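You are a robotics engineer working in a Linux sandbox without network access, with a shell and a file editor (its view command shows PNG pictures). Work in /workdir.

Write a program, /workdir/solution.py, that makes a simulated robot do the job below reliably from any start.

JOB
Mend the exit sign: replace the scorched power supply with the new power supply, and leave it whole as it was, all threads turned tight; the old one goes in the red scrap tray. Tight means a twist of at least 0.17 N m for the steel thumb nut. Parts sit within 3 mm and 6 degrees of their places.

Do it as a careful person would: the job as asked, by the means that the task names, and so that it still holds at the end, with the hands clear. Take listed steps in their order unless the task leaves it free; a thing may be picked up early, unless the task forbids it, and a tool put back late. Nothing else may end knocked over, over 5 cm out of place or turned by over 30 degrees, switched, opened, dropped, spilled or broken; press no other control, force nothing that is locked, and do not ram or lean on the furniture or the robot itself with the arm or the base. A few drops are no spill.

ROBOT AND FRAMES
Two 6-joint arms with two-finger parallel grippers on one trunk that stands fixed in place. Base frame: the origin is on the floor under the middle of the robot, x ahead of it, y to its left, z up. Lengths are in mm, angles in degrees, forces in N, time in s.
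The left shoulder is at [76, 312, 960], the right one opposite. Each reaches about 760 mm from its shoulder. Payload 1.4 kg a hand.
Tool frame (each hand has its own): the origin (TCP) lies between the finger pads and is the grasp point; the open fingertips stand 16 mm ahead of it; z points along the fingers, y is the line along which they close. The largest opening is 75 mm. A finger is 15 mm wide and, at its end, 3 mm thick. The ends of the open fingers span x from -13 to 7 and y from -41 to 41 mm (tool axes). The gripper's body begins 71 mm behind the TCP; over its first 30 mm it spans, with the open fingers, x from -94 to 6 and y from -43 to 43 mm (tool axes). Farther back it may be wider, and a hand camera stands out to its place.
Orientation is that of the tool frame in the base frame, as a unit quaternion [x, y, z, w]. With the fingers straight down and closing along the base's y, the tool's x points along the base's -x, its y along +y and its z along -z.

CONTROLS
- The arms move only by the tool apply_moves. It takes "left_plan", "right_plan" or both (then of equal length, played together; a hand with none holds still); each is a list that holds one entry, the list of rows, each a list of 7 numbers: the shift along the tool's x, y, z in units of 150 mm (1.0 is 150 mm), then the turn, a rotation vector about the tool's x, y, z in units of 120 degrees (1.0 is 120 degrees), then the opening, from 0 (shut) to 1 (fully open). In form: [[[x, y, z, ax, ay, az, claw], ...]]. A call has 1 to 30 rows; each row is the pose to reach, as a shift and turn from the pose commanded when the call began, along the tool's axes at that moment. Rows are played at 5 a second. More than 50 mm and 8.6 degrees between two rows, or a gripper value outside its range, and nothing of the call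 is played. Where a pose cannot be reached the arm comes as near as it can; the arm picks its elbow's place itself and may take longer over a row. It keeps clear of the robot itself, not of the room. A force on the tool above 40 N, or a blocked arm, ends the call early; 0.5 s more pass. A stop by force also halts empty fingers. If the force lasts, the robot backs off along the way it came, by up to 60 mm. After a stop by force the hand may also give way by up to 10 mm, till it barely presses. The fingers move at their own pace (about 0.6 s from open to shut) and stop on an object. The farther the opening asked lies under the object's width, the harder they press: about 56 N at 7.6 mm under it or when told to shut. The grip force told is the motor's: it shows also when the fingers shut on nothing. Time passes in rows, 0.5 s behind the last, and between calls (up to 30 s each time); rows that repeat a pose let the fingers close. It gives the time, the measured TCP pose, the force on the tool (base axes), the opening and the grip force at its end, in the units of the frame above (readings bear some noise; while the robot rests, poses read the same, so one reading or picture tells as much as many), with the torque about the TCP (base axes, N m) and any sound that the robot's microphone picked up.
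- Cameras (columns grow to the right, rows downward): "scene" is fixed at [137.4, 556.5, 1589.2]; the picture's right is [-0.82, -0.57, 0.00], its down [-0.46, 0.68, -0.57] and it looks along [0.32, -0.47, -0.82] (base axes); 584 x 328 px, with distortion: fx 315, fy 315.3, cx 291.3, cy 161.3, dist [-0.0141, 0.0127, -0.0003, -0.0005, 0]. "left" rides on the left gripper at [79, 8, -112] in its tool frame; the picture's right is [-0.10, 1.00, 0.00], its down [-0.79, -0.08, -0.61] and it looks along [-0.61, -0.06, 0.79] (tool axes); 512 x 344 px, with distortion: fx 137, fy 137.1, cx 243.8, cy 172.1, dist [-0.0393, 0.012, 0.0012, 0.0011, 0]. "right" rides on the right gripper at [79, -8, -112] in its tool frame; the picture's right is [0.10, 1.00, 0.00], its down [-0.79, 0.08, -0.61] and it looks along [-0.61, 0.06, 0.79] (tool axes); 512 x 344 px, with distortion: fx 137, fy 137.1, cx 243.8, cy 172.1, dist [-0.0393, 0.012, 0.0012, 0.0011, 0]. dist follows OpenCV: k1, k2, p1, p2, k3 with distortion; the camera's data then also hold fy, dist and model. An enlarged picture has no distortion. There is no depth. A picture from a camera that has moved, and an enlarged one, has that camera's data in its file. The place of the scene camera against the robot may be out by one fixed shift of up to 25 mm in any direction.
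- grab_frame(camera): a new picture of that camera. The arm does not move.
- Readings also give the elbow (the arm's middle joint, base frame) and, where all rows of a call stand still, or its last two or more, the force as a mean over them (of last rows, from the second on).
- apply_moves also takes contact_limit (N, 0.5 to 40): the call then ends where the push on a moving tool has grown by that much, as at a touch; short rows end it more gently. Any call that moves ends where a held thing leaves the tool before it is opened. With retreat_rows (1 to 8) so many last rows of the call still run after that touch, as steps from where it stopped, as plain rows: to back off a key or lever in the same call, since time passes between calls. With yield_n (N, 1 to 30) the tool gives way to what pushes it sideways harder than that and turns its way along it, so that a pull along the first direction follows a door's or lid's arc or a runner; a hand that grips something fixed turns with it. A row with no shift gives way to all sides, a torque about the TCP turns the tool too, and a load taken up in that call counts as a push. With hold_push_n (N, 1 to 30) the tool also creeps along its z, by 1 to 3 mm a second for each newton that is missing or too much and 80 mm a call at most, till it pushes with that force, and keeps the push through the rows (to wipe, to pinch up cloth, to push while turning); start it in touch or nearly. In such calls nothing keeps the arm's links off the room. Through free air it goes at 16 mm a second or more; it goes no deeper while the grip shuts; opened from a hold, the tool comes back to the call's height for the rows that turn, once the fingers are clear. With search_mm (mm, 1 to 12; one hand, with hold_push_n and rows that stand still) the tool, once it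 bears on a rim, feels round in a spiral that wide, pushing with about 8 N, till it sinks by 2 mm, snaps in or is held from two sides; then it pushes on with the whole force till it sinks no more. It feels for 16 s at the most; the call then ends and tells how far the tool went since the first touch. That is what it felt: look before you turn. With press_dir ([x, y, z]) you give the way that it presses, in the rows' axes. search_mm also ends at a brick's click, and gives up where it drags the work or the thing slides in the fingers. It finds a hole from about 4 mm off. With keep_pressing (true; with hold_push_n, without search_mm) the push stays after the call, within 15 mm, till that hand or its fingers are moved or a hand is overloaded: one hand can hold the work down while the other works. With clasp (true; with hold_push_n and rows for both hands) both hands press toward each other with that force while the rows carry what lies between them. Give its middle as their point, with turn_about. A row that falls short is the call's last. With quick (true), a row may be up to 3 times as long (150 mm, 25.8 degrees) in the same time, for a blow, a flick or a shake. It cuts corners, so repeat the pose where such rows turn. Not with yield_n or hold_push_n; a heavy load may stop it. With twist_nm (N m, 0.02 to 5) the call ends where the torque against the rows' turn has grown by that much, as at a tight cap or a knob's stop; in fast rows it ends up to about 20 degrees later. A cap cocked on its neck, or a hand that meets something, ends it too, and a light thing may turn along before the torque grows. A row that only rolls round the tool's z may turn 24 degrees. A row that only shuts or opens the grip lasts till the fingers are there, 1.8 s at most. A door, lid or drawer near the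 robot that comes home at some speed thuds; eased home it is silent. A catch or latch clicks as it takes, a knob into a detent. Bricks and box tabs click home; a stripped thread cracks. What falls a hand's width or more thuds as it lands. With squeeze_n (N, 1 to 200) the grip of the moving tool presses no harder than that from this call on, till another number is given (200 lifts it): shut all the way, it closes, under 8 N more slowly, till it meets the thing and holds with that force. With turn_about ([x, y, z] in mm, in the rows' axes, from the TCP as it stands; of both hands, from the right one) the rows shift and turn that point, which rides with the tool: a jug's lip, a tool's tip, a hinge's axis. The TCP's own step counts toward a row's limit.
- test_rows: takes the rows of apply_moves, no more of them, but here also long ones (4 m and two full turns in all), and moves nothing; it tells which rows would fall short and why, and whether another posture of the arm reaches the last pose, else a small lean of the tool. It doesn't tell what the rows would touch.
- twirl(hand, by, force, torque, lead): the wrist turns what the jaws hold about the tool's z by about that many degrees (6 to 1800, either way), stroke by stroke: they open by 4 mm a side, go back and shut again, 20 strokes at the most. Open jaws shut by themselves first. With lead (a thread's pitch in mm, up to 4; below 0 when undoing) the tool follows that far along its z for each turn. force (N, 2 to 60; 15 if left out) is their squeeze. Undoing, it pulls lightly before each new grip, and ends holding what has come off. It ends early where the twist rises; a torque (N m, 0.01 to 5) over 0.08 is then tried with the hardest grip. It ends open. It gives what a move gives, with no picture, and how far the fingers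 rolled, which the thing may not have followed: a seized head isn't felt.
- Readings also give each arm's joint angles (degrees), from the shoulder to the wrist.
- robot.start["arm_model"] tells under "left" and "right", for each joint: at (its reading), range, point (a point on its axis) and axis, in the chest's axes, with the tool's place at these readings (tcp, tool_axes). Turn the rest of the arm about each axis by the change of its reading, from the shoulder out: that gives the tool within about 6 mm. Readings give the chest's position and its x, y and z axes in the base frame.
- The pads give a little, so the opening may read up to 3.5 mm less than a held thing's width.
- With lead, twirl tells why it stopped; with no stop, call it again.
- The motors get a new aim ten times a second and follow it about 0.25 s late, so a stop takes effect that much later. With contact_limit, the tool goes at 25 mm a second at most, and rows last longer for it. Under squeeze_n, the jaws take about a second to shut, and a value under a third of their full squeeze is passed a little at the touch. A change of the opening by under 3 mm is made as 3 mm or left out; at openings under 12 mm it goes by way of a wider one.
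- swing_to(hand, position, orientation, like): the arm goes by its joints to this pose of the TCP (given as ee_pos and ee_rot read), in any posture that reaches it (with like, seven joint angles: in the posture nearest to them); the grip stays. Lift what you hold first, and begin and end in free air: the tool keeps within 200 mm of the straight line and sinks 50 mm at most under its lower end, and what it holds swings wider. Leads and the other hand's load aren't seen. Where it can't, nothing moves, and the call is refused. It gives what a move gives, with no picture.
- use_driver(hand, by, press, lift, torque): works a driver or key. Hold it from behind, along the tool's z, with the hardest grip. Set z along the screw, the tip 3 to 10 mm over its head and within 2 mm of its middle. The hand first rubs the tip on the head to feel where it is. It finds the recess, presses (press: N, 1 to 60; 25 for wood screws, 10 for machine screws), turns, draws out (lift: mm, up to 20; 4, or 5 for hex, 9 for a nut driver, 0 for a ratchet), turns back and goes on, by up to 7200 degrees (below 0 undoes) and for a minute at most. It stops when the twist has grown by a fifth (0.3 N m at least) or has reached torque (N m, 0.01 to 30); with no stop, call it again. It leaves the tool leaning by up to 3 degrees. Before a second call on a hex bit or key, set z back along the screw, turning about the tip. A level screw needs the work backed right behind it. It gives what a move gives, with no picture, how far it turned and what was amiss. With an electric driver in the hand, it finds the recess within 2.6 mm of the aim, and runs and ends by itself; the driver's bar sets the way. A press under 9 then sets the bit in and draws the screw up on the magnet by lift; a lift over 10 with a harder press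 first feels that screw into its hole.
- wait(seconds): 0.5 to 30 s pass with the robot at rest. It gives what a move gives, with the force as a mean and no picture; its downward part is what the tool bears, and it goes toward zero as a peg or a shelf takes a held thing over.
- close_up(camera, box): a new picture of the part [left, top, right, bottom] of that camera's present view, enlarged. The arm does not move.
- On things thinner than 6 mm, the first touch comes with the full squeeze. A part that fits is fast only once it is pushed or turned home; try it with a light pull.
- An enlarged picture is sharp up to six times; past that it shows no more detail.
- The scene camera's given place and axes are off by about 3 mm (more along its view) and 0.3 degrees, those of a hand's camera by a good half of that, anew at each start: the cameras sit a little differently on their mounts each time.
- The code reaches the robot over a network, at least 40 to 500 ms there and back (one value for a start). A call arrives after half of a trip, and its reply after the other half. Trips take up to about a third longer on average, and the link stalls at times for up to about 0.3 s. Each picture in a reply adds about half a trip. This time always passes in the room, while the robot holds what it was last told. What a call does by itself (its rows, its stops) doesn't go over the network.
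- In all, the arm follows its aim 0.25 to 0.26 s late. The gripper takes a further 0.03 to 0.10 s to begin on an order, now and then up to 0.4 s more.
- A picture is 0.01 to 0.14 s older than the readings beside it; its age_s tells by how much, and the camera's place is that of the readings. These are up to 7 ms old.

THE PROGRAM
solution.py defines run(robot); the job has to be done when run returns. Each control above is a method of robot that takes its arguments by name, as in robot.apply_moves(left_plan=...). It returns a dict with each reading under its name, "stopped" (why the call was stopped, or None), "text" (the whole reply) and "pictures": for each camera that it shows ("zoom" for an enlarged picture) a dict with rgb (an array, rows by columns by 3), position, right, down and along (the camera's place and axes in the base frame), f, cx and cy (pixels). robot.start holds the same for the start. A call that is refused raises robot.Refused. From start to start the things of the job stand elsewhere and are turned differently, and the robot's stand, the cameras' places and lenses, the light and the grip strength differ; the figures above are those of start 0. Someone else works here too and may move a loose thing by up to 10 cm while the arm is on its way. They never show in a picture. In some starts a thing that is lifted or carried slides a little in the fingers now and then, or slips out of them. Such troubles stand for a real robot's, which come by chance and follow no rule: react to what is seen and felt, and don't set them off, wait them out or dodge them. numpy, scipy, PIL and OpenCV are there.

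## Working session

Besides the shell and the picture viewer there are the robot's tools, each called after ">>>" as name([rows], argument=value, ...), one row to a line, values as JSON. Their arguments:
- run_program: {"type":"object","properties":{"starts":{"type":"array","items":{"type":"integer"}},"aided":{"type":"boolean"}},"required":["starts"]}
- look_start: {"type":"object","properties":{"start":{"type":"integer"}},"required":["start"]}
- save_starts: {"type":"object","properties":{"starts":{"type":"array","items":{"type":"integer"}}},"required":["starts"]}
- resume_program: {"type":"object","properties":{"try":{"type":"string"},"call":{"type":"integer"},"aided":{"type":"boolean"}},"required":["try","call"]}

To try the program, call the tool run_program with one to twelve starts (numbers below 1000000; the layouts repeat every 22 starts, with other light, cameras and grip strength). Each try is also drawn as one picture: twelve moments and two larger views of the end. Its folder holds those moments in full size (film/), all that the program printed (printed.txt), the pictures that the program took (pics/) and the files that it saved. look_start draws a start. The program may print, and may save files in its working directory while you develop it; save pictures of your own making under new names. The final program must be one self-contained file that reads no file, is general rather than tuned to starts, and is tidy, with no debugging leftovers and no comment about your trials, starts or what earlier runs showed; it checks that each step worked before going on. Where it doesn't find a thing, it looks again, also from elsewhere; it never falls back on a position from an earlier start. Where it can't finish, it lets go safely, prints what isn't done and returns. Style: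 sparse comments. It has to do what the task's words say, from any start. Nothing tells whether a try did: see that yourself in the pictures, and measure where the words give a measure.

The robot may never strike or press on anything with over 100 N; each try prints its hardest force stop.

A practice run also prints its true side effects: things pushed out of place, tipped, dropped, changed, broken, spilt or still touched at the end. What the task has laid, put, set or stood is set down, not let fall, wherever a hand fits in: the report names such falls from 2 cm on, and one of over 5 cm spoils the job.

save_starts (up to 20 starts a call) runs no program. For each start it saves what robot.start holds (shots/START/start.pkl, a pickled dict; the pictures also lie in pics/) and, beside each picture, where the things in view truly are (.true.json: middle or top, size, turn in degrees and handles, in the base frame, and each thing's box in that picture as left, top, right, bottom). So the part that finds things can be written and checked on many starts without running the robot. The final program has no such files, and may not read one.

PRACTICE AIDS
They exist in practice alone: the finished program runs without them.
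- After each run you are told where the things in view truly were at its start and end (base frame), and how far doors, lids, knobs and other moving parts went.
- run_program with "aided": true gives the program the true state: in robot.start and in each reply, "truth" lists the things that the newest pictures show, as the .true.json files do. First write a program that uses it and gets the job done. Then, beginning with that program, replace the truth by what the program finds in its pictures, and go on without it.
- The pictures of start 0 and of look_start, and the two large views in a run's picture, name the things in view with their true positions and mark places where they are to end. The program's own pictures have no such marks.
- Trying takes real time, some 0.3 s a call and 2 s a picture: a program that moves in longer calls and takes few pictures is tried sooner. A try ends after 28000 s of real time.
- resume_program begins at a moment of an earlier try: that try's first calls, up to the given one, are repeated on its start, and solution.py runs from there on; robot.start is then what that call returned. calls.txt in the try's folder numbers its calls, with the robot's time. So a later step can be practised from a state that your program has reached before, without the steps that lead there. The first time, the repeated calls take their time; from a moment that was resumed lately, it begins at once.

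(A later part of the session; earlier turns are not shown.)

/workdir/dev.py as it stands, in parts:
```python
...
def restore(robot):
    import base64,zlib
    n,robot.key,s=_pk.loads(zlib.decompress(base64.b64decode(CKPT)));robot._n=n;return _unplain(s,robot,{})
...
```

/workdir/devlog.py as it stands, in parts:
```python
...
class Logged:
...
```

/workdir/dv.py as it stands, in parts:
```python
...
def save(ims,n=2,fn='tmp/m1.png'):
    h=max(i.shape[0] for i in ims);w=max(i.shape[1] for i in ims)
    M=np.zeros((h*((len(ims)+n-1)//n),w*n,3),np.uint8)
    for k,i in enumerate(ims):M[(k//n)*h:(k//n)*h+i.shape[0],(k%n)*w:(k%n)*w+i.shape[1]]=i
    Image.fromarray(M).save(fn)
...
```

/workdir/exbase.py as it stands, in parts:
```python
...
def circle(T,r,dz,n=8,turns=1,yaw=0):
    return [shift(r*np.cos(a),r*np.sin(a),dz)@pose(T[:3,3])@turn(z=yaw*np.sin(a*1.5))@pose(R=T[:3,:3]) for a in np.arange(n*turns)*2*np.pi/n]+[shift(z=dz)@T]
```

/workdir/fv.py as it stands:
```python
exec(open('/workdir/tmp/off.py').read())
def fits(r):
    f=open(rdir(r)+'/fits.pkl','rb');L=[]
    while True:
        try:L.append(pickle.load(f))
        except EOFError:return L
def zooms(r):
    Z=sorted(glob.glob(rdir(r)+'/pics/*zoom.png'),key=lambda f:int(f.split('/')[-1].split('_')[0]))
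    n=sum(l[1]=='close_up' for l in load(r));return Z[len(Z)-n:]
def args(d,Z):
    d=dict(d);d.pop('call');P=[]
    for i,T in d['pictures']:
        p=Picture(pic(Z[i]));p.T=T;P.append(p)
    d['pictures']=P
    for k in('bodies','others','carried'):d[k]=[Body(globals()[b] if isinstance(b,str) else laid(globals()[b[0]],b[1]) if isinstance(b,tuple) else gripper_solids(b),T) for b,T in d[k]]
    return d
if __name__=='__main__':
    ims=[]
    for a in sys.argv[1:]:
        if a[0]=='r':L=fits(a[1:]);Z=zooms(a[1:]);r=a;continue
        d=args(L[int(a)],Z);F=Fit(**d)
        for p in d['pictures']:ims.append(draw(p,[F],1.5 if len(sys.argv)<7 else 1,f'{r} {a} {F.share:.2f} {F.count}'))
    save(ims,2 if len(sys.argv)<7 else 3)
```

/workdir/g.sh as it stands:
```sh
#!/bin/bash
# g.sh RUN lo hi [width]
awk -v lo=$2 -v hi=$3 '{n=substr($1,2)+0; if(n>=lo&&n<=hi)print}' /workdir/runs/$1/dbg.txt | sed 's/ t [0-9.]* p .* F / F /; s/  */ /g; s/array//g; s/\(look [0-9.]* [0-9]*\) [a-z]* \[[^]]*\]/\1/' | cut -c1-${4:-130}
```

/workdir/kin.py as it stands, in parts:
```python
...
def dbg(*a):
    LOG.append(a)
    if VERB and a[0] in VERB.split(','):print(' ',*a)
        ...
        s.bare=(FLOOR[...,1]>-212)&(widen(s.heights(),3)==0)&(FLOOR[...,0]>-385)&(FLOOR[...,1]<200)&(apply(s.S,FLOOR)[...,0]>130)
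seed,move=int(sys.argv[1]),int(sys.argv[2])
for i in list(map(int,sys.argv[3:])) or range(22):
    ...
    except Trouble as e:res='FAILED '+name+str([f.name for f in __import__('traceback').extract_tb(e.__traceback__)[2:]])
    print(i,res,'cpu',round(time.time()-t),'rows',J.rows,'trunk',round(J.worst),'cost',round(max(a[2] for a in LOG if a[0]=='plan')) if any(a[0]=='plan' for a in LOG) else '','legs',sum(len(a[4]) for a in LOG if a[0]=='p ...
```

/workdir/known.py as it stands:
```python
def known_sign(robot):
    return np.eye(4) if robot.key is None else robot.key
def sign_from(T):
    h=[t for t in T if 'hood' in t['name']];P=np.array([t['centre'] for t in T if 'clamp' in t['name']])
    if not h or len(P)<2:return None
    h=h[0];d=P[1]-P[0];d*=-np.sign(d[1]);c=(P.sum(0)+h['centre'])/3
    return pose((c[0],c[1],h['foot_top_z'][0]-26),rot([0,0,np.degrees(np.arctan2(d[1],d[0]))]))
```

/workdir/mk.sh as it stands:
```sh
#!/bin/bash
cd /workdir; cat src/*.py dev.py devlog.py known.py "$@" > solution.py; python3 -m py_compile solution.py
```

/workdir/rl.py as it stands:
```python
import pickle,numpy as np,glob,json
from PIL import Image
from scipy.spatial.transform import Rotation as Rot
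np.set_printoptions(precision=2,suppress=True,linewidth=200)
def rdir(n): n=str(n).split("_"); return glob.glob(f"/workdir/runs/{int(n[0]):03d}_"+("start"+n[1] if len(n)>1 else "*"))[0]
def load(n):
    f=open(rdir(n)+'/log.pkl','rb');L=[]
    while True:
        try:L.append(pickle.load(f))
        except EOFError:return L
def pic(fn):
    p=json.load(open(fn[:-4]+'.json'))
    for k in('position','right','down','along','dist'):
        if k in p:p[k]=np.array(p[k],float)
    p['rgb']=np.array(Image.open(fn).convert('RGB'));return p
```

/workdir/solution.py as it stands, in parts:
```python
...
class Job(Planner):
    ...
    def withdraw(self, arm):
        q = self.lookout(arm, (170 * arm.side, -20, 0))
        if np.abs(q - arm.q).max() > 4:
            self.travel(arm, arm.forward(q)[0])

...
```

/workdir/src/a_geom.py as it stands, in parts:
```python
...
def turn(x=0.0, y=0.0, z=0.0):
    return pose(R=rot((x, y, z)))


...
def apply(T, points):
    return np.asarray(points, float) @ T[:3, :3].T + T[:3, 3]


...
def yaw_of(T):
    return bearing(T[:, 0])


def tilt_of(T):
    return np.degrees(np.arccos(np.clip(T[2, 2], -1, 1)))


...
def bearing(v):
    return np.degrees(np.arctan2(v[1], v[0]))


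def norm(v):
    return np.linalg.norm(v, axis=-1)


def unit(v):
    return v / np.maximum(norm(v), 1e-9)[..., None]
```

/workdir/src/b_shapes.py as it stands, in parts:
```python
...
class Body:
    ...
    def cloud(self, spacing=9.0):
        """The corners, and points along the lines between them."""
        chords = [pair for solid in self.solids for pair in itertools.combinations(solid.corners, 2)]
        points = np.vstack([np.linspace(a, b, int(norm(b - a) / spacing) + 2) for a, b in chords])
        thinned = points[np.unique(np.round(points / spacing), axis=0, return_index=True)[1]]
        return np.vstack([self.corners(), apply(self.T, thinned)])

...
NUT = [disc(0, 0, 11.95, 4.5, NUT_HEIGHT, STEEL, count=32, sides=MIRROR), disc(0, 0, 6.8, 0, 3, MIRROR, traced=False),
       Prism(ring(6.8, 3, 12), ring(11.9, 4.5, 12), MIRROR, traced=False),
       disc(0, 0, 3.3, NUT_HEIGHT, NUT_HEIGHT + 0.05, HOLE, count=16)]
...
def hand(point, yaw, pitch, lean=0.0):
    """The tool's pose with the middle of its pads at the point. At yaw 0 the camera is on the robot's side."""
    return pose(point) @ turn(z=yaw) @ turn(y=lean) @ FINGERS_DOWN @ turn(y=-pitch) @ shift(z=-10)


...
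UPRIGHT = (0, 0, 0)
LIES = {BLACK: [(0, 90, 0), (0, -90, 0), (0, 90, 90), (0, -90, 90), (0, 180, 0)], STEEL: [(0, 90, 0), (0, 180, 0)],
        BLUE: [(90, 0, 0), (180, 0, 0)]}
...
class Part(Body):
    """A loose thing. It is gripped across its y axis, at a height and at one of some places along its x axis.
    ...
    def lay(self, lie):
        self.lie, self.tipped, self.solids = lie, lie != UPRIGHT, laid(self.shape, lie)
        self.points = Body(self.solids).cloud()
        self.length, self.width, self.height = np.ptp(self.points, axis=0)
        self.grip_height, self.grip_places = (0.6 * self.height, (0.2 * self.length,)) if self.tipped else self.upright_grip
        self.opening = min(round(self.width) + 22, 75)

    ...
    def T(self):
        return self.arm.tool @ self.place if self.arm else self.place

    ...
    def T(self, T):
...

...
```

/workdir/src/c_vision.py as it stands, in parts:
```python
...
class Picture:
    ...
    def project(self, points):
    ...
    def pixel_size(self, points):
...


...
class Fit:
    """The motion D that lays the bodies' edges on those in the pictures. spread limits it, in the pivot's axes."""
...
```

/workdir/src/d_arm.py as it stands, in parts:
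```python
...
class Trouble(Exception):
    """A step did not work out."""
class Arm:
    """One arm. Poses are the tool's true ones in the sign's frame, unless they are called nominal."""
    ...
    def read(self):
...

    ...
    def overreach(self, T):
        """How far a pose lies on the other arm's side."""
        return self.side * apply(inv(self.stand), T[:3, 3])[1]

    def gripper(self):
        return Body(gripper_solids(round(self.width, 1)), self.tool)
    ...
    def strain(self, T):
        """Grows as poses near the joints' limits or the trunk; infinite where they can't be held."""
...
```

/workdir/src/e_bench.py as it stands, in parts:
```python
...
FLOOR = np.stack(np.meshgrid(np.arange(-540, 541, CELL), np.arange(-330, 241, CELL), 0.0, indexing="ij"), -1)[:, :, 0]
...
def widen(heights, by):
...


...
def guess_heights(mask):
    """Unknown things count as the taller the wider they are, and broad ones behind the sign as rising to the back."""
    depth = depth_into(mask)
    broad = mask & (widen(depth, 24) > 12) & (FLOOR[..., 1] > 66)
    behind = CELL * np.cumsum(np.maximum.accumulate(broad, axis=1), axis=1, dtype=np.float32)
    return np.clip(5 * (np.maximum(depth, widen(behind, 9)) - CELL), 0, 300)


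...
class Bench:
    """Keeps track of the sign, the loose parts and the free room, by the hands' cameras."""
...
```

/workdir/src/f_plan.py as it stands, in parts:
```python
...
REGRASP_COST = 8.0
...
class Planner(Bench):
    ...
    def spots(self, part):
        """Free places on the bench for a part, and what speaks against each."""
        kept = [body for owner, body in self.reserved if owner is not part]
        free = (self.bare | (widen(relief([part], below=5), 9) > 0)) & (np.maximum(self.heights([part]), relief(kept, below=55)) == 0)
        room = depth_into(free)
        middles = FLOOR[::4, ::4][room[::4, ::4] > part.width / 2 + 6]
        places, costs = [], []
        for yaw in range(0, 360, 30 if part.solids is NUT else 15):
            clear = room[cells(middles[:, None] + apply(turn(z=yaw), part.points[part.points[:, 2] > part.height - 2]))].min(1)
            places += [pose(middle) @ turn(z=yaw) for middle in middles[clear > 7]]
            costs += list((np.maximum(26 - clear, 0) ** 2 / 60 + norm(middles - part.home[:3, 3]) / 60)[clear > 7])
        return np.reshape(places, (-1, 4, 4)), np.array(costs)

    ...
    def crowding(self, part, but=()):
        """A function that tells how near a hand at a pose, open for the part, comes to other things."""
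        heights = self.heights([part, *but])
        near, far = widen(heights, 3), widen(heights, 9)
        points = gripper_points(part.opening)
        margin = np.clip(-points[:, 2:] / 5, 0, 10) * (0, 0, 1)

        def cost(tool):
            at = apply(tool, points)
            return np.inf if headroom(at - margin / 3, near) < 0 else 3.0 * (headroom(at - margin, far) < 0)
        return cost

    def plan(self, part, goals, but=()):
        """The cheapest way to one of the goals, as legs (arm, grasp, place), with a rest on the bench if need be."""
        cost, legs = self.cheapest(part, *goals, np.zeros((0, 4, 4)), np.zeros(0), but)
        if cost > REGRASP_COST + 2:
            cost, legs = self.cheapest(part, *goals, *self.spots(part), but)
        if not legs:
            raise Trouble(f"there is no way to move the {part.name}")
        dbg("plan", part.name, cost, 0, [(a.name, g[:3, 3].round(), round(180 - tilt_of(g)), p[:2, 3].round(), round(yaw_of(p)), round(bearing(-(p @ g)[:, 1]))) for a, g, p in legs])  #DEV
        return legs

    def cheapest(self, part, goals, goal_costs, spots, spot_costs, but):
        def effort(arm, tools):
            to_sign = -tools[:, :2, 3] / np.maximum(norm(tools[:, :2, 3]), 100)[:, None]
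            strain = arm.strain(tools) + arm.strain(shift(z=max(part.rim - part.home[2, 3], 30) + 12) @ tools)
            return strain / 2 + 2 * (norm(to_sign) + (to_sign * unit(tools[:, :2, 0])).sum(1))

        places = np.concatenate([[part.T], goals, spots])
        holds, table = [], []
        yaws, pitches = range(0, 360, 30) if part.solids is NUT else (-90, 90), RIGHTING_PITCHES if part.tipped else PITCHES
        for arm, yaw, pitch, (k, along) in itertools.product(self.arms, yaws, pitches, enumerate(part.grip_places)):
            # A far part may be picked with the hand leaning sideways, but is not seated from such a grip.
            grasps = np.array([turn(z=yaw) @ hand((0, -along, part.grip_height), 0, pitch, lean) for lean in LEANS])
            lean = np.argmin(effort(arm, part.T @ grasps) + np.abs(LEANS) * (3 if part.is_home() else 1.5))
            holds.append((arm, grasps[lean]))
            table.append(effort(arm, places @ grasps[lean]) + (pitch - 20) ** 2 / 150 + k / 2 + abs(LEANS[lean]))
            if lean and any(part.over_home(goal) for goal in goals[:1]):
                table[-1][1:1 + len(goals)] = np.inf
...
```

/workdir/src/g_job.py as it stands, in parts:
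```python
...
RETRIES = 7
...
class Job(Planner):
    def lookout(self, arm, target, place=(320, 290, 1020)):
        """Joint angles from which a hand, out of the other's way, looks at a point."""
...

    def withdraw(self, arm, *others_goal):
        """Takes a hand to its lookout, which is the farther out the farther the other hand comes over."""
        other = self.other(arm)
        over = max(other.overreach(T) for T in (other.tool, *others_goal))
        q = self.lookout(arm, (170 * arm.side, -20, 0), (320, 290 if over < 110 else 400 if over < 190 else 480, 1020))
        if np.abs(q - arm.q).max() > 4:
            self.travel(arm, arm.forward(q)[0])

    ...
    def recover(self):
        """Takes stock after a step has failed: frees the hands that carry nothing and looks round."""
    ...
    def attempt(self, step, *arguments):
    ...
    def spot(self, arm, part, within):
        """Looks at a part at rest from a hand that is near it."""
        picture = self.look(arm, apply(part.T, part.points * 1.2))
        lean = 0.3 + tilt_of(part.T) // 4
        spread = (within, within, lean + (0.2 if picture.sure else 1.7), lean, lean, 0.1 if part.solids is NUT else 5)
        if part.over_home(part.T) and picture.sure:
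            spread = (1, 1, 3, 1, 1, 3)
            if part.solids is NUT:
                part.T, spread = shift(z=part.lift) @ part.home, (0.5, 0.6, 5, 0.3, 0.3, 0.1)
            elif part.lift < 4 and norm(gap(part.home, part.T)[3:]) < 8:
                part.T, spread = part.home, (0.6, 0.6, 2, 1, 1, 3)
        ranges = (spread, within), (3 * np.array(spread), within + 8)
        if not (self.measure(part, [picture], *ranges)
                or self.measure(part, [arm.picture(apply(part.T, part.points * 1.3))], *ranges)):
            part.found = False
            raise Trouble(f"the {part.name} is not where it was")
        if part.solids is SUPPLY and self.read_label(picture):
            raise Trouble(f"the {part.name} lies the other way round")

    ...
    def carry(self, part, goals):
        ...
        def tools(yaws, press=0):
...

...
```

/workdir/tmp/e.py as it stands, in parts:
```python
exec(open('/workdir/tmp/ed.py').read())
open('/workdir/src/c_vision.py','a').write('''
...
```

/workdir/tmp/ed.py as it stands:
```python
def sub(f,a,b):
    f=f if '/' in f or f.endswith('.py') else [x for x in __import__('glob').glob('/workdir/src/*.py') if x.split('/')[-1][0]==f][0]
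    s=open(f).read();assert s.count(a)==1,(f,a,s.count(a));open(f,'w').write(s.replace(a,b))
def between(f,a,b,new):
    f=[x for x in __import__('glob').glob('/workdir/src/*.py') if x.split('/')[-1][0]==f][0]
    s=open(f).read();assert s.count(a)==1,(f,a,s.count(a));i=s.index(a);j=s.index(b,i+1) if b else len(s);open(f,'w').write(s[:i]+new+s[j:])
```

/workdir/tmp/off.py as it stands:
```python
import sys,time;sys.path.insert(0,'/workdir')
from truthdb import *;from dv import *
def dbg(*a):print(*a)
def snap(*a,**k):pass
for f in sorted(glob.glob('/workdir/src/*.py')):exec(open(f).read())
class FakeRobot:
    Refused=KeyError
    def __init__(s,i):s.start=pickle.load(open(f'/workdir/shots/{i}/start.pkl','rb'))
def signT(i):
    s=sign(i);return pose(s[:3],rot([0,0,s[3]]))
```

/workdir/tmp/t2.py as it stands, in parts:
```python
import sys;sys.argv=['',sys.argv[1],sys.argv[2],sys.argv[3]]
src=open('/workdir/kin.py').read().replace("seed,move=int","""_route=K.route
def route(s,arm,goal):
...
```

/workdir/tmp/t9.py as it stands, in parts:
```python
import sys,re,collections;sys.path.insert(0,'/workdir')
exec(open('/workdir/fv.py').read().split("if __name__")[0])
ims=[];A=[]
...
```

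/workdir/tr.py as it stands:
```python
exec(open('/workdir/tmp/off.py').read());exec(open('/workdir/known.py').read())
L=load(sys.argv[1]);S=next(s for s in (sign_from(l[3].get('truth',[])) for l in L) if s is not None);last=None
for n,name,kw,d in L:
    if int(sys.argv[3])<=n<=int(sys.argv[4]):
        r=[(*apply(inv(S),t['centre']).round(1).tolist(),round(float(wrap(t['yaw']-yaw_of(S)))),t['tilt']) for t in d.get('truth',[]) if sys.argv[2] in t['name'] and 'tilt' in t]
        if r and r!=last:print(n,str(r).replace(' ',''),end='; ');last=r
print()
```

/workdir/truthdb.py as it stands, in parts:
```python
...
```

```bash
cd /workdir && python3 - <<'E'
exec(open('tmp/ed.py').read())
sub('g','''        q = self.lookout(arm, (170 * arm.side, -20, 0), (320, 290 if over < 110 else 400 if over < 190 else 480, 1020))
''','''        q = self.lookout(arm, (170 * arm.side, -20, 0))
        q[0] -= 0 if over < 110 else 24 if over < 190 else 40
''')
sub('f','''            return strain / 2 + 2 * (norm(to_sign) + (to_sign * unit(tools[:, :2, 0])).sum(1))
''','''            averted = norm(to_sign) + (to_sign * unit(tools[:, :2, 0])).sum(1)
            return strain / 2 + 2 * averted + np.maximum(arm.overreach(tools) - 80, 0) / 40
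''')
sub('d','T[:3, 3])[1]\n\n    def gripper','T[..., :3, 3])[..., 1]\n\n    def gripper')
sub('/workdir/kin.py',"    print(i,res,","""    if 'cheapest' in res or "'plan'" in res:
        p=f[1] if len(f)>1 else J.new;cr=J.crowding(p)
        for a in J.arms:
            for yaw in(-90,90):print(a.name,yaw,[[(round(float(min(a.strain(T),99))),round(float(min(cr(T),9)))) for T in[p.T@turn(z=yaw)@hand((0,-p.grip_places[-1],p.grip_height),0,pi,le) for le in(-21,0,21)]] for pi in(-26,20,30,40)].__repr__().replace(' ',''))
    print(i,res,""")
sub('/workdir/kin.py',"seed,move=","RETRIES=2\nseed,move=")
E
(python3 kin.py 2 2 2 9 8 > tmp/kin0.txt 2>&1 &); python3 kin.py 2 2 16 17; sleep 30; cat tmp/kin0.txt; python3 -c "
exec(open('/workdir/tmp/off.py').read());print(Arm(FakeRobot(0),'left').limits.tolist(),Arm(FakeRobot(0),'right').limits.tolist())"
```

```text
left -90 [[(99,9),(99,9),(99,9)],[(99,9),(99,9),(99,9)],[(99,9),(99,9),(99,9)],[(99,9),(99,9),(99,9)]]
left 90 [[(99,9),(99,9),(99,9)],[(99,9),(5,9),(0,9)],[(99,9),(0,9),(0,9)],[(99,9),(0,9),(0,9)]]
right -90 [[(0,9),(0,9),(99,9)],[(0,9),(0,9),(0,9)],[(0,9),(0,9),(0,9)],[(0,9),(0,9),(0,9)]]
right 90 [[(0,9),(0,9),(0,9)],[(99,9),(99,9),(99,9)],[(99,9),(99,9),(99,9)],[(99,9),(99,9),(99,9)]]
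16 FAILED put on the right thumb nut['put_in', 'carry', 'plan'] cpu 53 rows 1321 trunk 95 cost 8 legs 14 zmax 282 ['moved right thumb nut [170. -74.] 174 (0, 180, 0)', 'there is no way to move the right thumb nut']
left -90 [[(99,9),(99,9),(99,9)],[(99,9),(99,9),(99,9)],[(0,9),(0,9),(99,9)],[(0,9),(0,9),(0,9)]]
left 90 [[(99,9),(99,9),(99,9)],[(99,9),(99,9),(99,9)],[(99,9),(99,9),(99,9)],[(99,9),(99,9),(99,9)]]
right -90 [[(0,9),(0,9),(0,9)],[(0,9),(0,9),(0,9)],[(0,9),(0,9),(1,9)],[(0,9),(0,9),(2,9)]]
right 90 [[(5,9),(3,9),(1,9)],[(99,9),(99,9),(99,9)],[(99,9),(99,9),(99,9)],[(99,9),(99,9),(99,9)]]
17 FAILED put in the new supply['put_in', 'carry', 'plan'] cpu 33 rows 990 trunk 61 cost 16 legs 12 zmax 285 ['moved new supply [  65. -113.] 88 (90, 0, 0)', 'there is no way to move the new supply']
2 ok cpu 51 rows 2174 trunk 70 cost 17 legs 17 zmax 298 ['moved right thumb nut [ 131. -184.] 123 (0, 90, 0)']
left -90 [[(99,9),(99,9),(99,9)],[(99,9),(0,9),(0,3)],[(3,9),(0,9),(0,3)],[(0,9),(0,9),(0,9)]]
left 90 [[(99,9),(99,9),(11,9)],[(99,9),(99,9),(99,9)],[(99,9),(99,9),(99,9)],[(99,9),(99,9),(99,9)]]
right -90 [[(99,9),(99,9),(99,9)],[(99,9),(99,9),(99,3)],[(99,9),(99,9),(99,3)],[(99,9),(99,9),(99,9)]]
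right 90 [[(99,9),(99,9),(99,9)],[(99,9),(99,9),(99,9)],[(99,9),(99,9),(99,9)],[(99,9),(99,9),(99,9)]]
9 FAILED find the sign, the new supply and the tray['get_bearings', 'make_room', 'plan'] cpu 23 rows 69 trunk 102 cost  legs 0 zmax 291 ['there is no way to move the new supply']
[[-146.0, 171.0], [-86.0, 116.0], [27.760152233453255, 173.0], [-86.0, 86.0], [4.0, 176.0], [-116.0, 116.0]] [[-146.0, 171.0], [-86.0, 116.0], [27.762086491418657, 173.0], [-86.0, 86.0], [4.0, 176.0], [-116.0, 116.0]]
```

```bash
cd /workdir && python3 - <<'E'
exec(open('tmp/ed.py').read())
sub('e',' & (FLOOR[..., 1] > 66)\n',' & (FLOOR[..., 1] > 66) & (np.abs(FLOOR[..., 0]) < 345)\n')
sub('b','''        self.points = Body(self.solids).cloud()
''','''        self.round = self.shape is NUT and lie[1] != 90
        self.points = Body(self.solids).cloud()
''')
sub('f','30 if part.solids is NUT else 15','30 if part.round else 15')
sub('f','range(0, 360, 30) if part.solids is NUT else','range(0, 360, 30) if part.round else')
sub('g','0.1 if part.solids is NUT else 5','0.1 if part.round else 5')
sub('f','widen(heights, 3), widen(heights, 9)','widen(heights, (part.opening - part.width) / 8), widen(heights, 9)')
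between('f','        cost, legs = self.cheapest(part, *goals, np.zeros','    def cheapest(','''        for slack in (22, 8):
            part.opening = min(round(part.width) + slack, 75)
            cost, legs = self.cheapest(part, *goals, np.zeros((0, 4, 4)), np.zeros(0), but)
            if cost > REGRASP_COST + 2:
                cost, legs = self.cheapest(part, *goals, *self.spots(part), but)
            if legs:
                dbg("plan", part.name, cost, slack, [(a.name, g[:3, 3].round(), round(180 - tilt_of(g)), p[:2, 3].round(), round(yaw_of(p)), round(bearing(-(p @ g)[:, 1]))) for a, g, p in legs])  #DEV
                return legs
        raise Trouble(f"there is no way to move the {part.name}")

''')
E
(python3 kin.py 2 2 9 8 10 > tmp/kin0.txt 2>&1 &); python3 kin.py 2 2 16 17 20; sleep 30; cat tmp/kin0.txt
```

```text
16 ok cpu 234 rows 2432 trunk 95 cost 26 legs 20 zmax 282 ['moved right thumb nut [170. -74.] 174 (0, 180, 0)']
17 ok cpu 38 rows 2257 trunk 49 cost 16 legs 20 zmax 285 ['moved new supply [  65. -113.] 88 (90, 0, 0)']
20 ok cpu 38 rows 2149 trunk 84 cost 10 legs 17 zmax 282 ['moved left thumb nut [-254.  -53.] -107 (0, 90, 0)']
9 ok cpu 61 rows 2241 trunk 102 cost 15 legs 18 zmax 291 ['moved left thumb nut [-310.   -1.] -142 (0, 180, 0)']
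8 ok cpu 64 rows 2316 trunk 42 cost 13 legs 20 zmax 290 ['moved new supply [-257.   51.] -102 (180, 0, 0)']
10 ok cpu 35 rows 2173 trunk 84 cost 9 legs 17 zmax 283 ['moved left end clamp [-324.  -24.] 3 (0, 90, 0)']
```

```bash
cd /workdir && cat ck.py; ls runs/034_start58/ck_* | sort -t_ -k3 -n | tail -4; cat > ex7.py <<'E'
def upgrade(J):
    for p in J.parts:
        if not hasattr(p,'shape'):
            p.shape,p.upright_grip=p.solids,(p.grip_height,p.grip_places);p.lay(UPRIGHT)
def run(robot):
    robot=Logged(robot);J=restore(robot);upgrade(J)
    J.clamps[0].found=False;J.arms[0].opening=0
    try:
        J.recover()
        J.attempt(J.put_in,J.clamps[0]);print('done')
    except Trouble as e:print(e)
E
./mk.sh ex7.py && python3 ck.py 34_58 s9_
```

```text
import sys,glob,base64,zlib
from rl import rdir
f=glob.glob(rdir(sys.argv[1])+f'/ck_*{sys.argv[2]}*.pkl')[0]
open('/workdir/solution.py','a').write('\nCKPT=%r\n'%base64.b64encode(zlib.compress(open(f,'rb').read())).decode());print(f)
runs/034_start58/ck_145_s6_.pkl
runs/034_start58/ck_186_s7_.pkl
runs/034_start58/ck_207_s8_.pkl
runs/034_start58/ck_221_s9_.pkl
/workdir/runs/034_start58/ck_221_s9_.pkl
```

>>> resume_program(try="034_start58", call=228, aided=true)

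```text
start 58: the program ran to its end; ended at 869 s after 40 calls; force stops 0; side effects: none; picture: runs/035_start58/film.png
truly, at the start (base frame, mm): green sign hood middle [513.0, 90.0, 790.0], turned -86.0 degrees; black end clamp middle [505.0, 218.0, 792.0], turned -86.0 degrees; black end clamp middle [522.0, -37.0, 792.0], turned 94.0 degrees; new power supply middle [414.0, 292.0, 758.0], turned 40.0 degrees; steel thumb nut middle [504.0, 224.0, 820.0], turned -86.0 degrees; steel thumb nut middle [522.0, -43.0, 820.0], turned -86.0 degrees; scrap tray top [492.0, -197.0, 750.0], turned -107.0 degrees; blue plug lead middle [364.0, 514.0, 749.0]; red plug lead middle [356.0, 629.0, 749.0]; blue barrel plug middle [453.0, 487.0, 753.0], turned -86.0 degrees; blue barrel plug middle [448.0, 553.0, 753.0], turned -86.0 degrees; red barrel plug middle [445.0, 601.0, 753.0], turned -86.0 degrees; red scrap tray middle [492.0, -197.0, 761.0], turned -107.0 degrees; red barrel plug middle [441.0, 667.0, 753.0], turned -86.0 degrees
truly, at the end (base frame, mm): green sign hood middle [513.0, 91.0, 790.0], turned -86.0 degrees; black end clamp middle [504.0, 219.0, 792.0], turned -86.0 degrees; black end clamp middle [369.0, -168.0, 766.0], turned 78.0 degrees; new power supply middle [513.0, 90.0, 779.0], turned -86.0 degrees; steel thumb nut middle [516.0, 309.0, 753.0], turned 164.0 degrees; steel thumb nut middle [386.0, -112.0, 753.0], turned -3.0 degrees; scorched power supply middle [490.0, -199.0, 762.0], turned 88.0 degrees; scrap tray top [492.0, -197.0, 750.0], turned -107.0 degrees; exit sign leaflet middle [659.0, 110.0, 895.0], turned -87.0 degrees; blue barrel plug middle [453.0, 487.0, 753.0], turned -86.0 degrees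; blue plug lead middle [364.0, 514.0, 749.0]; blue barrel plug middle [448.0, 553.0, 753.0], turned -86.0 degrees; red scrap tray middle [492.0, -197.0, 761.0], turned -107.0 degrees; red plug lead middle [356.0, 629.0, 749.0]
done
```

```bash
cd /workdir && ./g.sh 035_start58 0 999 250 | grep -v "look\|route" | head -50
```

```text
[0] !! start None stopped in row 13 (left hand): the held thing left the tool; the commanded pose is now the measured one None
[231] find left end clamp [(0.95, (0, -90, 0), 34, ([-229., -62., 1., -0., -0., -6.])), (0.95, (0, -90, 0), 35, ([-229., -62., 1., -0., -0., -6.])), (0.95, (0, -90, 0), 36, ([-229., -62., 1., -0., -0., -6.]))] [([-229.3, -62.2, 23.0], 96, 90)]
[231] plan left end clamp 4.15 22 [('left', ([-12., -0., 37.]), 20, ([-222., -55.]), -30, -120)]
[233] fit39 left end clamp 0.93 113 [-0.44 0.63 -0.52 -0.01 -0.08 0.4 ]
[235] fit42 left end clamp 0.93 134 [ 0.19 -0.17 -0.34 0.04 0.23 0.09]
[235] reach left end clamp [-0.28 -0.17 -0.19]
[247] find left end clamp [(0.88, (0, 0, 0), 120, ([-201., -67., 1., 0., 0., -30.])), (0.88, (0, 0, 0), 121, ([-201., -67., 1., 0., 0., -30.])), (0.88, (0, 0, 0), 122, ([-201., -67., 1., -0., 0., -30.]))] [([-195.8, -70.5, 20.0], -31, 0)]
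[247] plan left end clamp 8.27 22 [('left', ([ 2., -0., 40.]), 12, ([-134., 0.]), 0, 90)]
[249] fit168 left end clamp 0.92 75 [ 0.07 -0.03 0.05 -0.01 0.03 0.05]
[251] fit170 left end clamp 0.93 89 [-0.12 0.02 -0.2 -0.04 0.03 -0.05]
[251] reach left end clamp [0.6 1. 1.43]
[255] fit172 left end clamp 0.88 60 [ 0.39 0.14 -0.52 0.02 0.12 0.09]
[258] fit174 left end clamp 0.97 75 [ 0.31 0.03 0.1 0.01 -0.2 0.02]
[258] sunk 10.99 [ -0.04 0.38 -45.01 0.95 0.18 0.06]
[259] down [ 2.1 -0.35 0.18 -0.4 -0.27 0.1 ] F [-0.2, -0.6, 1.8] T [-0.01, 0.02, -0.03] w 41.5 34.2 
[261] fit176 left end clamp 0.99 35 [-0.04 -0.23 0.04 0.28 -0.07 0.26]
[261] seated [-0.04 -0.23 0.04 0.28 -0.07 0.26] [([-129.0, -0.8, 46.0], 0, 0)]
```

```bash
cd /workdir
cat > ex8.py <<'E'
def upgrade(J):
    for p in J.parts:
        if not hasattr(p,'shape'):
            p.shape,p.upright_grip=p.solids,(p.grip_height,p.grip_places);p.lay(UPRIGHT)
def tip(J,p,axis):
    lie=p.lie;p.lie=axis;p.tipped=True
    try:J.carry(p,J.spots_to_right)
    except Trouble as e:dbg('TROUBLE in tip',e)
def right(J,p):
    if not p.found:raise Trouble('lost')
    for _ in range(2):
        if p.tipped:J.carry(p,J.spots_to_right)
    if p.tipped:raise Trouble('still tipped')
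def run(robot):
    global RETRIES;RETRIES=2
    robot=Logged(robot);J=restore(robot);upgrade(J);J.reserved=[]
    for p,axes in TESTS(J):
        try:
            dbg('TEST',p.name,axes)
            for a in axes:
                if p.found:tip(J,p,a)
            J.attempt(right,J,p)
        except Trouble as e:dbg('FAILED',e);p.found=True
E
cat > tmp/tests.py <<'E'
def TESTS(J):return [(J.new,[(-90,0,0)]),(J.clamps[0],[(90,0,0)]),(J.clamps[1],[(-90,0,0),(0,-90,0)]),(J.new,[(-90,0,0)]*2),(J.nuts[0],[(0,90,0)]),(J.nuts[1],[(0,90,0),(0,-90,0)])]
E
cat > sf.py <<'E'
import sys,re
from rl import rdir
for l in open(rdir(sys.argv[1])+'/dbg.txt'):
    l=re.sub(r' +',' ',l.replace('array','')).strip();w=l.split()
    if w[1] in('TEST','TROUBLE','FAILED','!!'):print(l[:110])
    elif w[1]=='find':
        k=l.index('[(');a,b=l[k:].split(')] ',1);a=eval(a+')]');a=[x for i,x in enumerate(a) if i==0 or x[1]!=a[0][1]]
        print(w[0],' ',*[f'{s} {lie} #{n} {[int(v) for v in T]}'.replace(', ',',') for s,lie,n,T in a],'TRUE',b.replace(' ',''))
E
./mk.sh ex8.py tmp/tests.py && python3 ck.py 34_59 s7_
```

```text
/workdir/runs/034_start59/ck_151_s7_.pkl
```

>>> resume_program(try="034_start59", call=151, aided=true)

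```text
start 59: the program ran to its end; ended at 1515 s after 326 calls; force stops 0; side effects: none; picture: runs/036_start59/film.png
truly, at the start (base frame, mm): green sign hood middle [513.0, 83.0, 778.0], turned -85.0 degrees; black end clamp middle [503.0, 211.0, 781.0], turned -85.0 degrees; black end clamp middle [524.0, -44.0, 781.0], turned 95.0 degrees; new power supply middle [356.0, 85.0, 746.0], turned -24.0 degrees; steel thumb nut middle [503.0, 217.0, 809.0], turned -85.0 degrees; steel thumb nut middle [524.0, -50.0, 809.0], turned -85.0 degrees; scrap tray top [460.0, -173.0, 738.0], turned -107.0 degrees; red scrap tray middle [460.0, -173.0, 749.0], turned -107.0 degrees; blue plug lead middle [358.0, 504.0, 737.0]; red plug lead middle [349.0, 619.0, 737.0]; blue barrel plug middle [448.0, 478.0, 741.0], turned -85.0 degrees; blue barrel plug middle [442.0, 544.0, 741.0], turned -85.0 degrees; red barrel plug middle [438.0, 593.0, 741.0], turned -85.0 degrees; red barrel plug middle [433.0, 659.0, 741.0], turned -85.0 degrees
truly, at the end (base frame, mm): green sign hood middle [395.0, 266.0, 752.0], turned -85.0 degrees; black end clamp middle [486.0, 390.0, 755.0], turned 4.0 degrees; black end clamp middle [413.0, -7.0, 755.0], turned -50.0 degrees; new power supply middle [410.0, 91.0, 746.0], turned -89.0 degrees; steel thumb nut middle [329.0, 198.0, 742.0], turned 117.0 degrees; steel thumb nut middle [391.0, -62.0, 744.0], turned 17.0 degrees; scorched power supply middle [458.0, -175.0, 750.0], turned -32.0 degrees; scrap tray top [460.0, -173.0, 738.0], turned -107.0 degrees; red scrap tray middle [460.0, -173.0, 749.0], turned -107.0 degrees; exit sign leaflet middle [639.0, 193.0, 883.0], turned -82.0 degrees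; blue plug lead middle [358.0, 504.0, 737.0]; blue barrel plug middle [448.0, 478.0, 741.0], turned -85.0 degrees; blue barrel plug middle [442.0, 544.0, 741.0], turned -85.0 degrees; red barrel plug middle [438.0, 593.0, 741.0], turned -85.0 degrees; red plug lead middle [349.0, 619.0, 737.0]
```

```bash
cd /workdir && python3 sf.py 36_59 | cut -c1-190 | head -70
```

```text
[151] TEST new supply [(-90, 0, 0)]
[169]   0.97 (90,0,0) #27 [-4,-132,0,0,0,-138] TRUE [([-3.6,-132.5,12.0],42,90)]
[185]   0.88 (90,0,0) #54 [-1,-126,0,0,0,44] TRUE []
[201]   0.86 (90,0,0) #87 [-3,-123,-1,0,0,138] TRUE [([-3.8,-123.4,12.0],137,90)]
[201] TROUBLE still tipped
[224]   0.94 (0,0,0) #167 [-10,-128,0,0,0,137] TRUE [([-10.2,-127.9,12.0],137,0)]
[224] TEST left end clamp [(90, 0, 0)]
[242]   0.86 (0,-90,90) #248 [-298,-25,1,0,0,53] TRUE [([-297.6,-24.0,21.0],143,90)]
[258]   1.0 (0,0,0) #315 [-309,-9,0,0,0,89] TRUE [([-307.9,-2.1,21.0],89,0)]
[258] TEST right end clamp [(-90, 0, 0), (0, -90, 0)]
[274]   0.87 (0,90,90) #377 [67,-116,0,0,0,-54] TRUE [([68.0,-116.3,21.0],36,90)]
[279] TROUBLE in tip the right end clamp is not between the fingers
[284] TROUBLE the right end clamp is not between the fingers
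[299] TROUBLE the right end clamp is not between the fingers
[314] TROUBLE the right end clamp is not between the fingers
[314] FAILED the right end clamp is not between the fingers
[314] TEST new supply [(-90, 0, 0), (-90, 0, 0)]
[331]   0.97 (90,0,0) #497 [-5,-134,0,0,0,43] TRUE [([-4.7,-134.4,12.0],42,90)]
[347]   0.97 (90,0,0) #534 [-17,-98,-1,0,0,-175] TRUE []
[363]   0.97 (90,0,0) #560 [-17,-101,-1,0,0,178] TRUE [([-17.0,-101.3,12.0],-2,90)]
[381]   1.0 (0,0,0) #581 [-16,-103,0,0,0,177] TRUE [([-16.1,-102.4,12.0],-4,0)]
[381] TEST left thumb nut [(0, 90, 0)]
[397]   0.97 (0,0,0) #600 [-130,-174,0,0,0,106] TRUE [([-129.4,-174.3,8.0],-158,0)]
[397] TEST right thumb nut [(0, 90, 0), (0, -90, 0)]
[425]   0.98 (0,0,0) #619 [166,-157,0,0,0,10] TRUE [([167.0,-156.6,8.0],-172,0)]
[444]   0.57 (0,90,0) #648 [128,-134,0,0,0,-118] TRUE [([134.8,-133.8,10.0],102,44)]
[445]   0.62 (0,180,0) #706 [136,-131,0,0,0,9] 0.55 (0,90,0) #742 [134,-125,3,-8,-6,-116] TRUE [([134.8,-133.8,10.0],102,44)]
[446]   0.35 (0,0,0) #801 [128,-140,11,-11,-25,-57] TRUE [([134.8,-133.8,10.0],102,44)]
[447]   0.31 (0,90,0) #834 [148,-144,9,0,0,37] TRUE [([134.8,-133.8,10.0],102,44)]
[448]   0.22 (0,0,0) #901 [-231,-232,369,0,0,32] 0.18 (0,180,0) #885 [-232,-244,367,0,0,32] TRUE [([134.8,-133.8,10.0],102,44)]
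[449]   0.18 (0,90,0) #963 [-258,-238,376,19,-2,-7] TRUE [([134.8,-133.8,10.0],102,44)]
[450]   0.0 (0,0,0) #992 [-63,-7,28,0,0,164] TRUE [([134.8,-133.8,10.0],102,44)]
[451]   0.34 (0,90,0) #1072 [-291,138,0,0,0,94] TRUE [([134.8,-133.8,10.0],102,44)]
[451] TROUBLE in tip the right thumb nut is not to be seen
[451] TROUBLE lost
[458]   0.58 (0,90,0) #1129 [134,-129,0,0,0,-138] TRUE [([134.8,-133.8,10.0],102,44)]
[459]   0.58 (0,90,0) #1225 [138,-126,3,5,-25,-111] TRUE [([134.8,-133.8,10.0],102,44)]
[460]   0.37 (0,0,0) #1252 [126,-135,9,0,0,-65] TRUE [([134.8,-133.8,10.0],102,44)]
[461]   0.27 (0,90,0) #1297 [146,-146,9,0,0,5] TRUE [([134.8,-133.8,10.0],102,44)]
[462]   0.22 (0,90,0) #1376 [-215,-222,368,0,0,-121] 0.17 (0,0,0) #1382 [-238,-234,367,0,0,34] 0.16 (0,0,0) #1391 [-237,-236,372,-16,-9,34] TRUE [([134.8,-133.8,10.0],102,44)]
[463]   0.23 (0,90,0) #1443 [-257,-244,371,0,0,-21] TRUE [([134.8,-133.8,10.0],102,44)]
[464]   0.0 (0,0,0) #1474 [-63,-7,28,0,0,164] TRUE [([134.8,-133.8,10.0],102,44)]
[465]   0.31 (0,90,0) #1555 [-291,138,0,0,0,94] 0.0 (0,0,0) #1534 [-294,123,0,0,0,91] TRUE [([134.8,-133.8,10.0],102,44)]
[465] TROUBLE the right thumb nut is not to be seen
[472]   0.58 (0,90,0) #1615 [134,-129,0,0,0,-138] TRUE [([134.8,-133.8,10.0],102,44)]
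[473]   0.68 (0,180,0) #1693 [139,-129,3,-7,-37,175] 0.6 (0,90,0) #1700 [133,-126,4,-9,-7,-114] TRUE [([134.8,-133.8,10.0],102,44)]
[477] TROUBLE the right thumb nut is not where it was
[477] FAILED the right thumb nut is not where it was
```

```bash
cd /workdir && python3 - <<'E'
exec(open('/workdir/tmp/off.py').read())
L=load('36_59')
for n in (247,279,299,314):print(n,L[n][1],L[n][3].get('left_width'),L[n][3].get('right_width'))
E
./g.sh 036_start59 274 300 200 | grep "plan\|reach"; cat > tmp/crop.py <<'E'
import sys,re;sys.path.insert(0,'/workdir')
exec(open('/workdir/fv.py').read().split("if __name__")[0])
def crop(p,F,T,size,text,W=240):
    c=p.project(apply(T,(0,0,10)));s=W/(size/p.pixel_size(T[:3,3]));M=np.array([[s,0,W/2-s*c[0]],[0,s,W/2-s*c[1]]])
    im=cv2.warpAffine(p.rgb,M,(W,W),flags=cv2.INTER_CUBIC).clip(0,255).astype(np.uint8)
    if hasattr(F,'debug'):
        e=F.debug[0][0]
        for u,g,su in zip(p.project(apply(F.debug[1],e.points)),F.debug[2],e.sure):cv2.circle(im,tuple((u*s+M[:,2]).astype(int)),1,(0,255,0) if g else (255,0,0) if su else (255,160,0),-1)
    cv2.putText(im,text,(2,10),0,.4,(255,0,255));return im
if __name__=='__main__':
    ims=[]
    for a in sys.argv[2:]:
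        if a[0]=='r':L=fits(a[1:]);Z=zooms(a[1:]);r=a;continue
        d=args(L[int(a)],Z);F=Fit(**d);ims.append(crop(d['pictures'][0],F,F.D@d['bodies'][0].T,float(sys.argv[1]),f'{r} {a} {F.share:.2f}'))
    save(ims,6)
E
python3 tmp/crop.py 50 r36_59 619 648 706 1693
```

```text
247 swing_to 46.3 46.3
279 apply_moves 46.3 45.8
299 close_up None None
314 close_up None None
[274] plan right end clamp 12.78 22 [('left', ([-12., -0., 35.]), 20, ([ 50., -85.]), -60, -150)]
[278] reach right end clamp [-0.02 0.66 -0.94]
[279] plan right end clamp 12.84 22 [('left', ([-12., -0., 35.]), 20, ([ 50., -85.]), -60, -150)]
[283] reach right end clamp [ 1.96 0.29 -0.25]
[294] plan right end clamp 12.98 22 [('left', ([-12., -0., 35.]), 20, ([ 50., -85.]), -60, -150)]
[298] reach right end clamp [-0.82 0.6 -0.78]
```

View /workdir/tmp/m1.png

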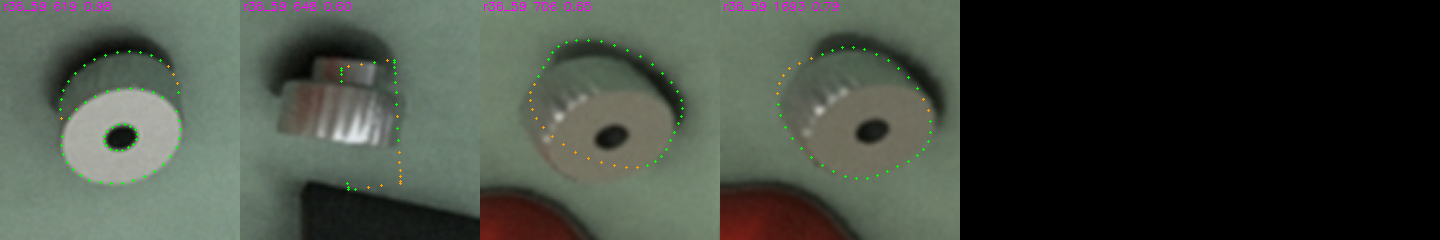

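```bash
cd /workdir && python3 - <<'E'
exec(open('/workdir/tmp/off.py').read())
L=load('36_59')
for n,name,kw,d in L:
    if n in (247,248,279,284,299,314):print(n,name,d.get('left_width'),d.get('right_width'))
E
python3 tr.py 36_59 clamp 276 286 | cut -c1-400; python3 tr.py 36_59 nut 383 397 | cut -c1-600
```

```text
247 apply_moves 45.2 46.3
248 apply_moves 45.2 46.3
279 apply_moves 34.4 46.3
284 apply_moves 34.4 46.3
299 apply_moves 34.4 46.3
314 apply_moves 34.4 46.3
276 [(-189.9,19.5,47.0,105,0),(202.9,11.2,47.0,52,90)]; 279 [(-189.9,19.5,47.0,105,0),(206.5,13.9,47.0,52,90)]; 284 [(-189.9,19.5,47.0,105,0),(208.0,16.3,47.0,51,90)]; 
383 [(-104.4,51.4,34.0,-90,0),(261.2,52.0,34.0,-17,0)]; 386 [(-103.2,50.6,34.0,-83,0),(261.2,52.0,34.0,-17,0)]; 387 [(-102.8,48.6,46.0,-83,1),(261.2,52.0,34.0,-17,0)]; 388 [(39.5,-96.9,68.0,-117,67),(261.2,52.0,34.0,-17,0)]; 390 [(39.1,-95.0,38.0,-116,68),(261.2,52.0,34.0,-17,0)]; 391 [(28.5,-98.0,34.0,-142,0),(261.2,52.0,34.0,-17,0)]; 
```

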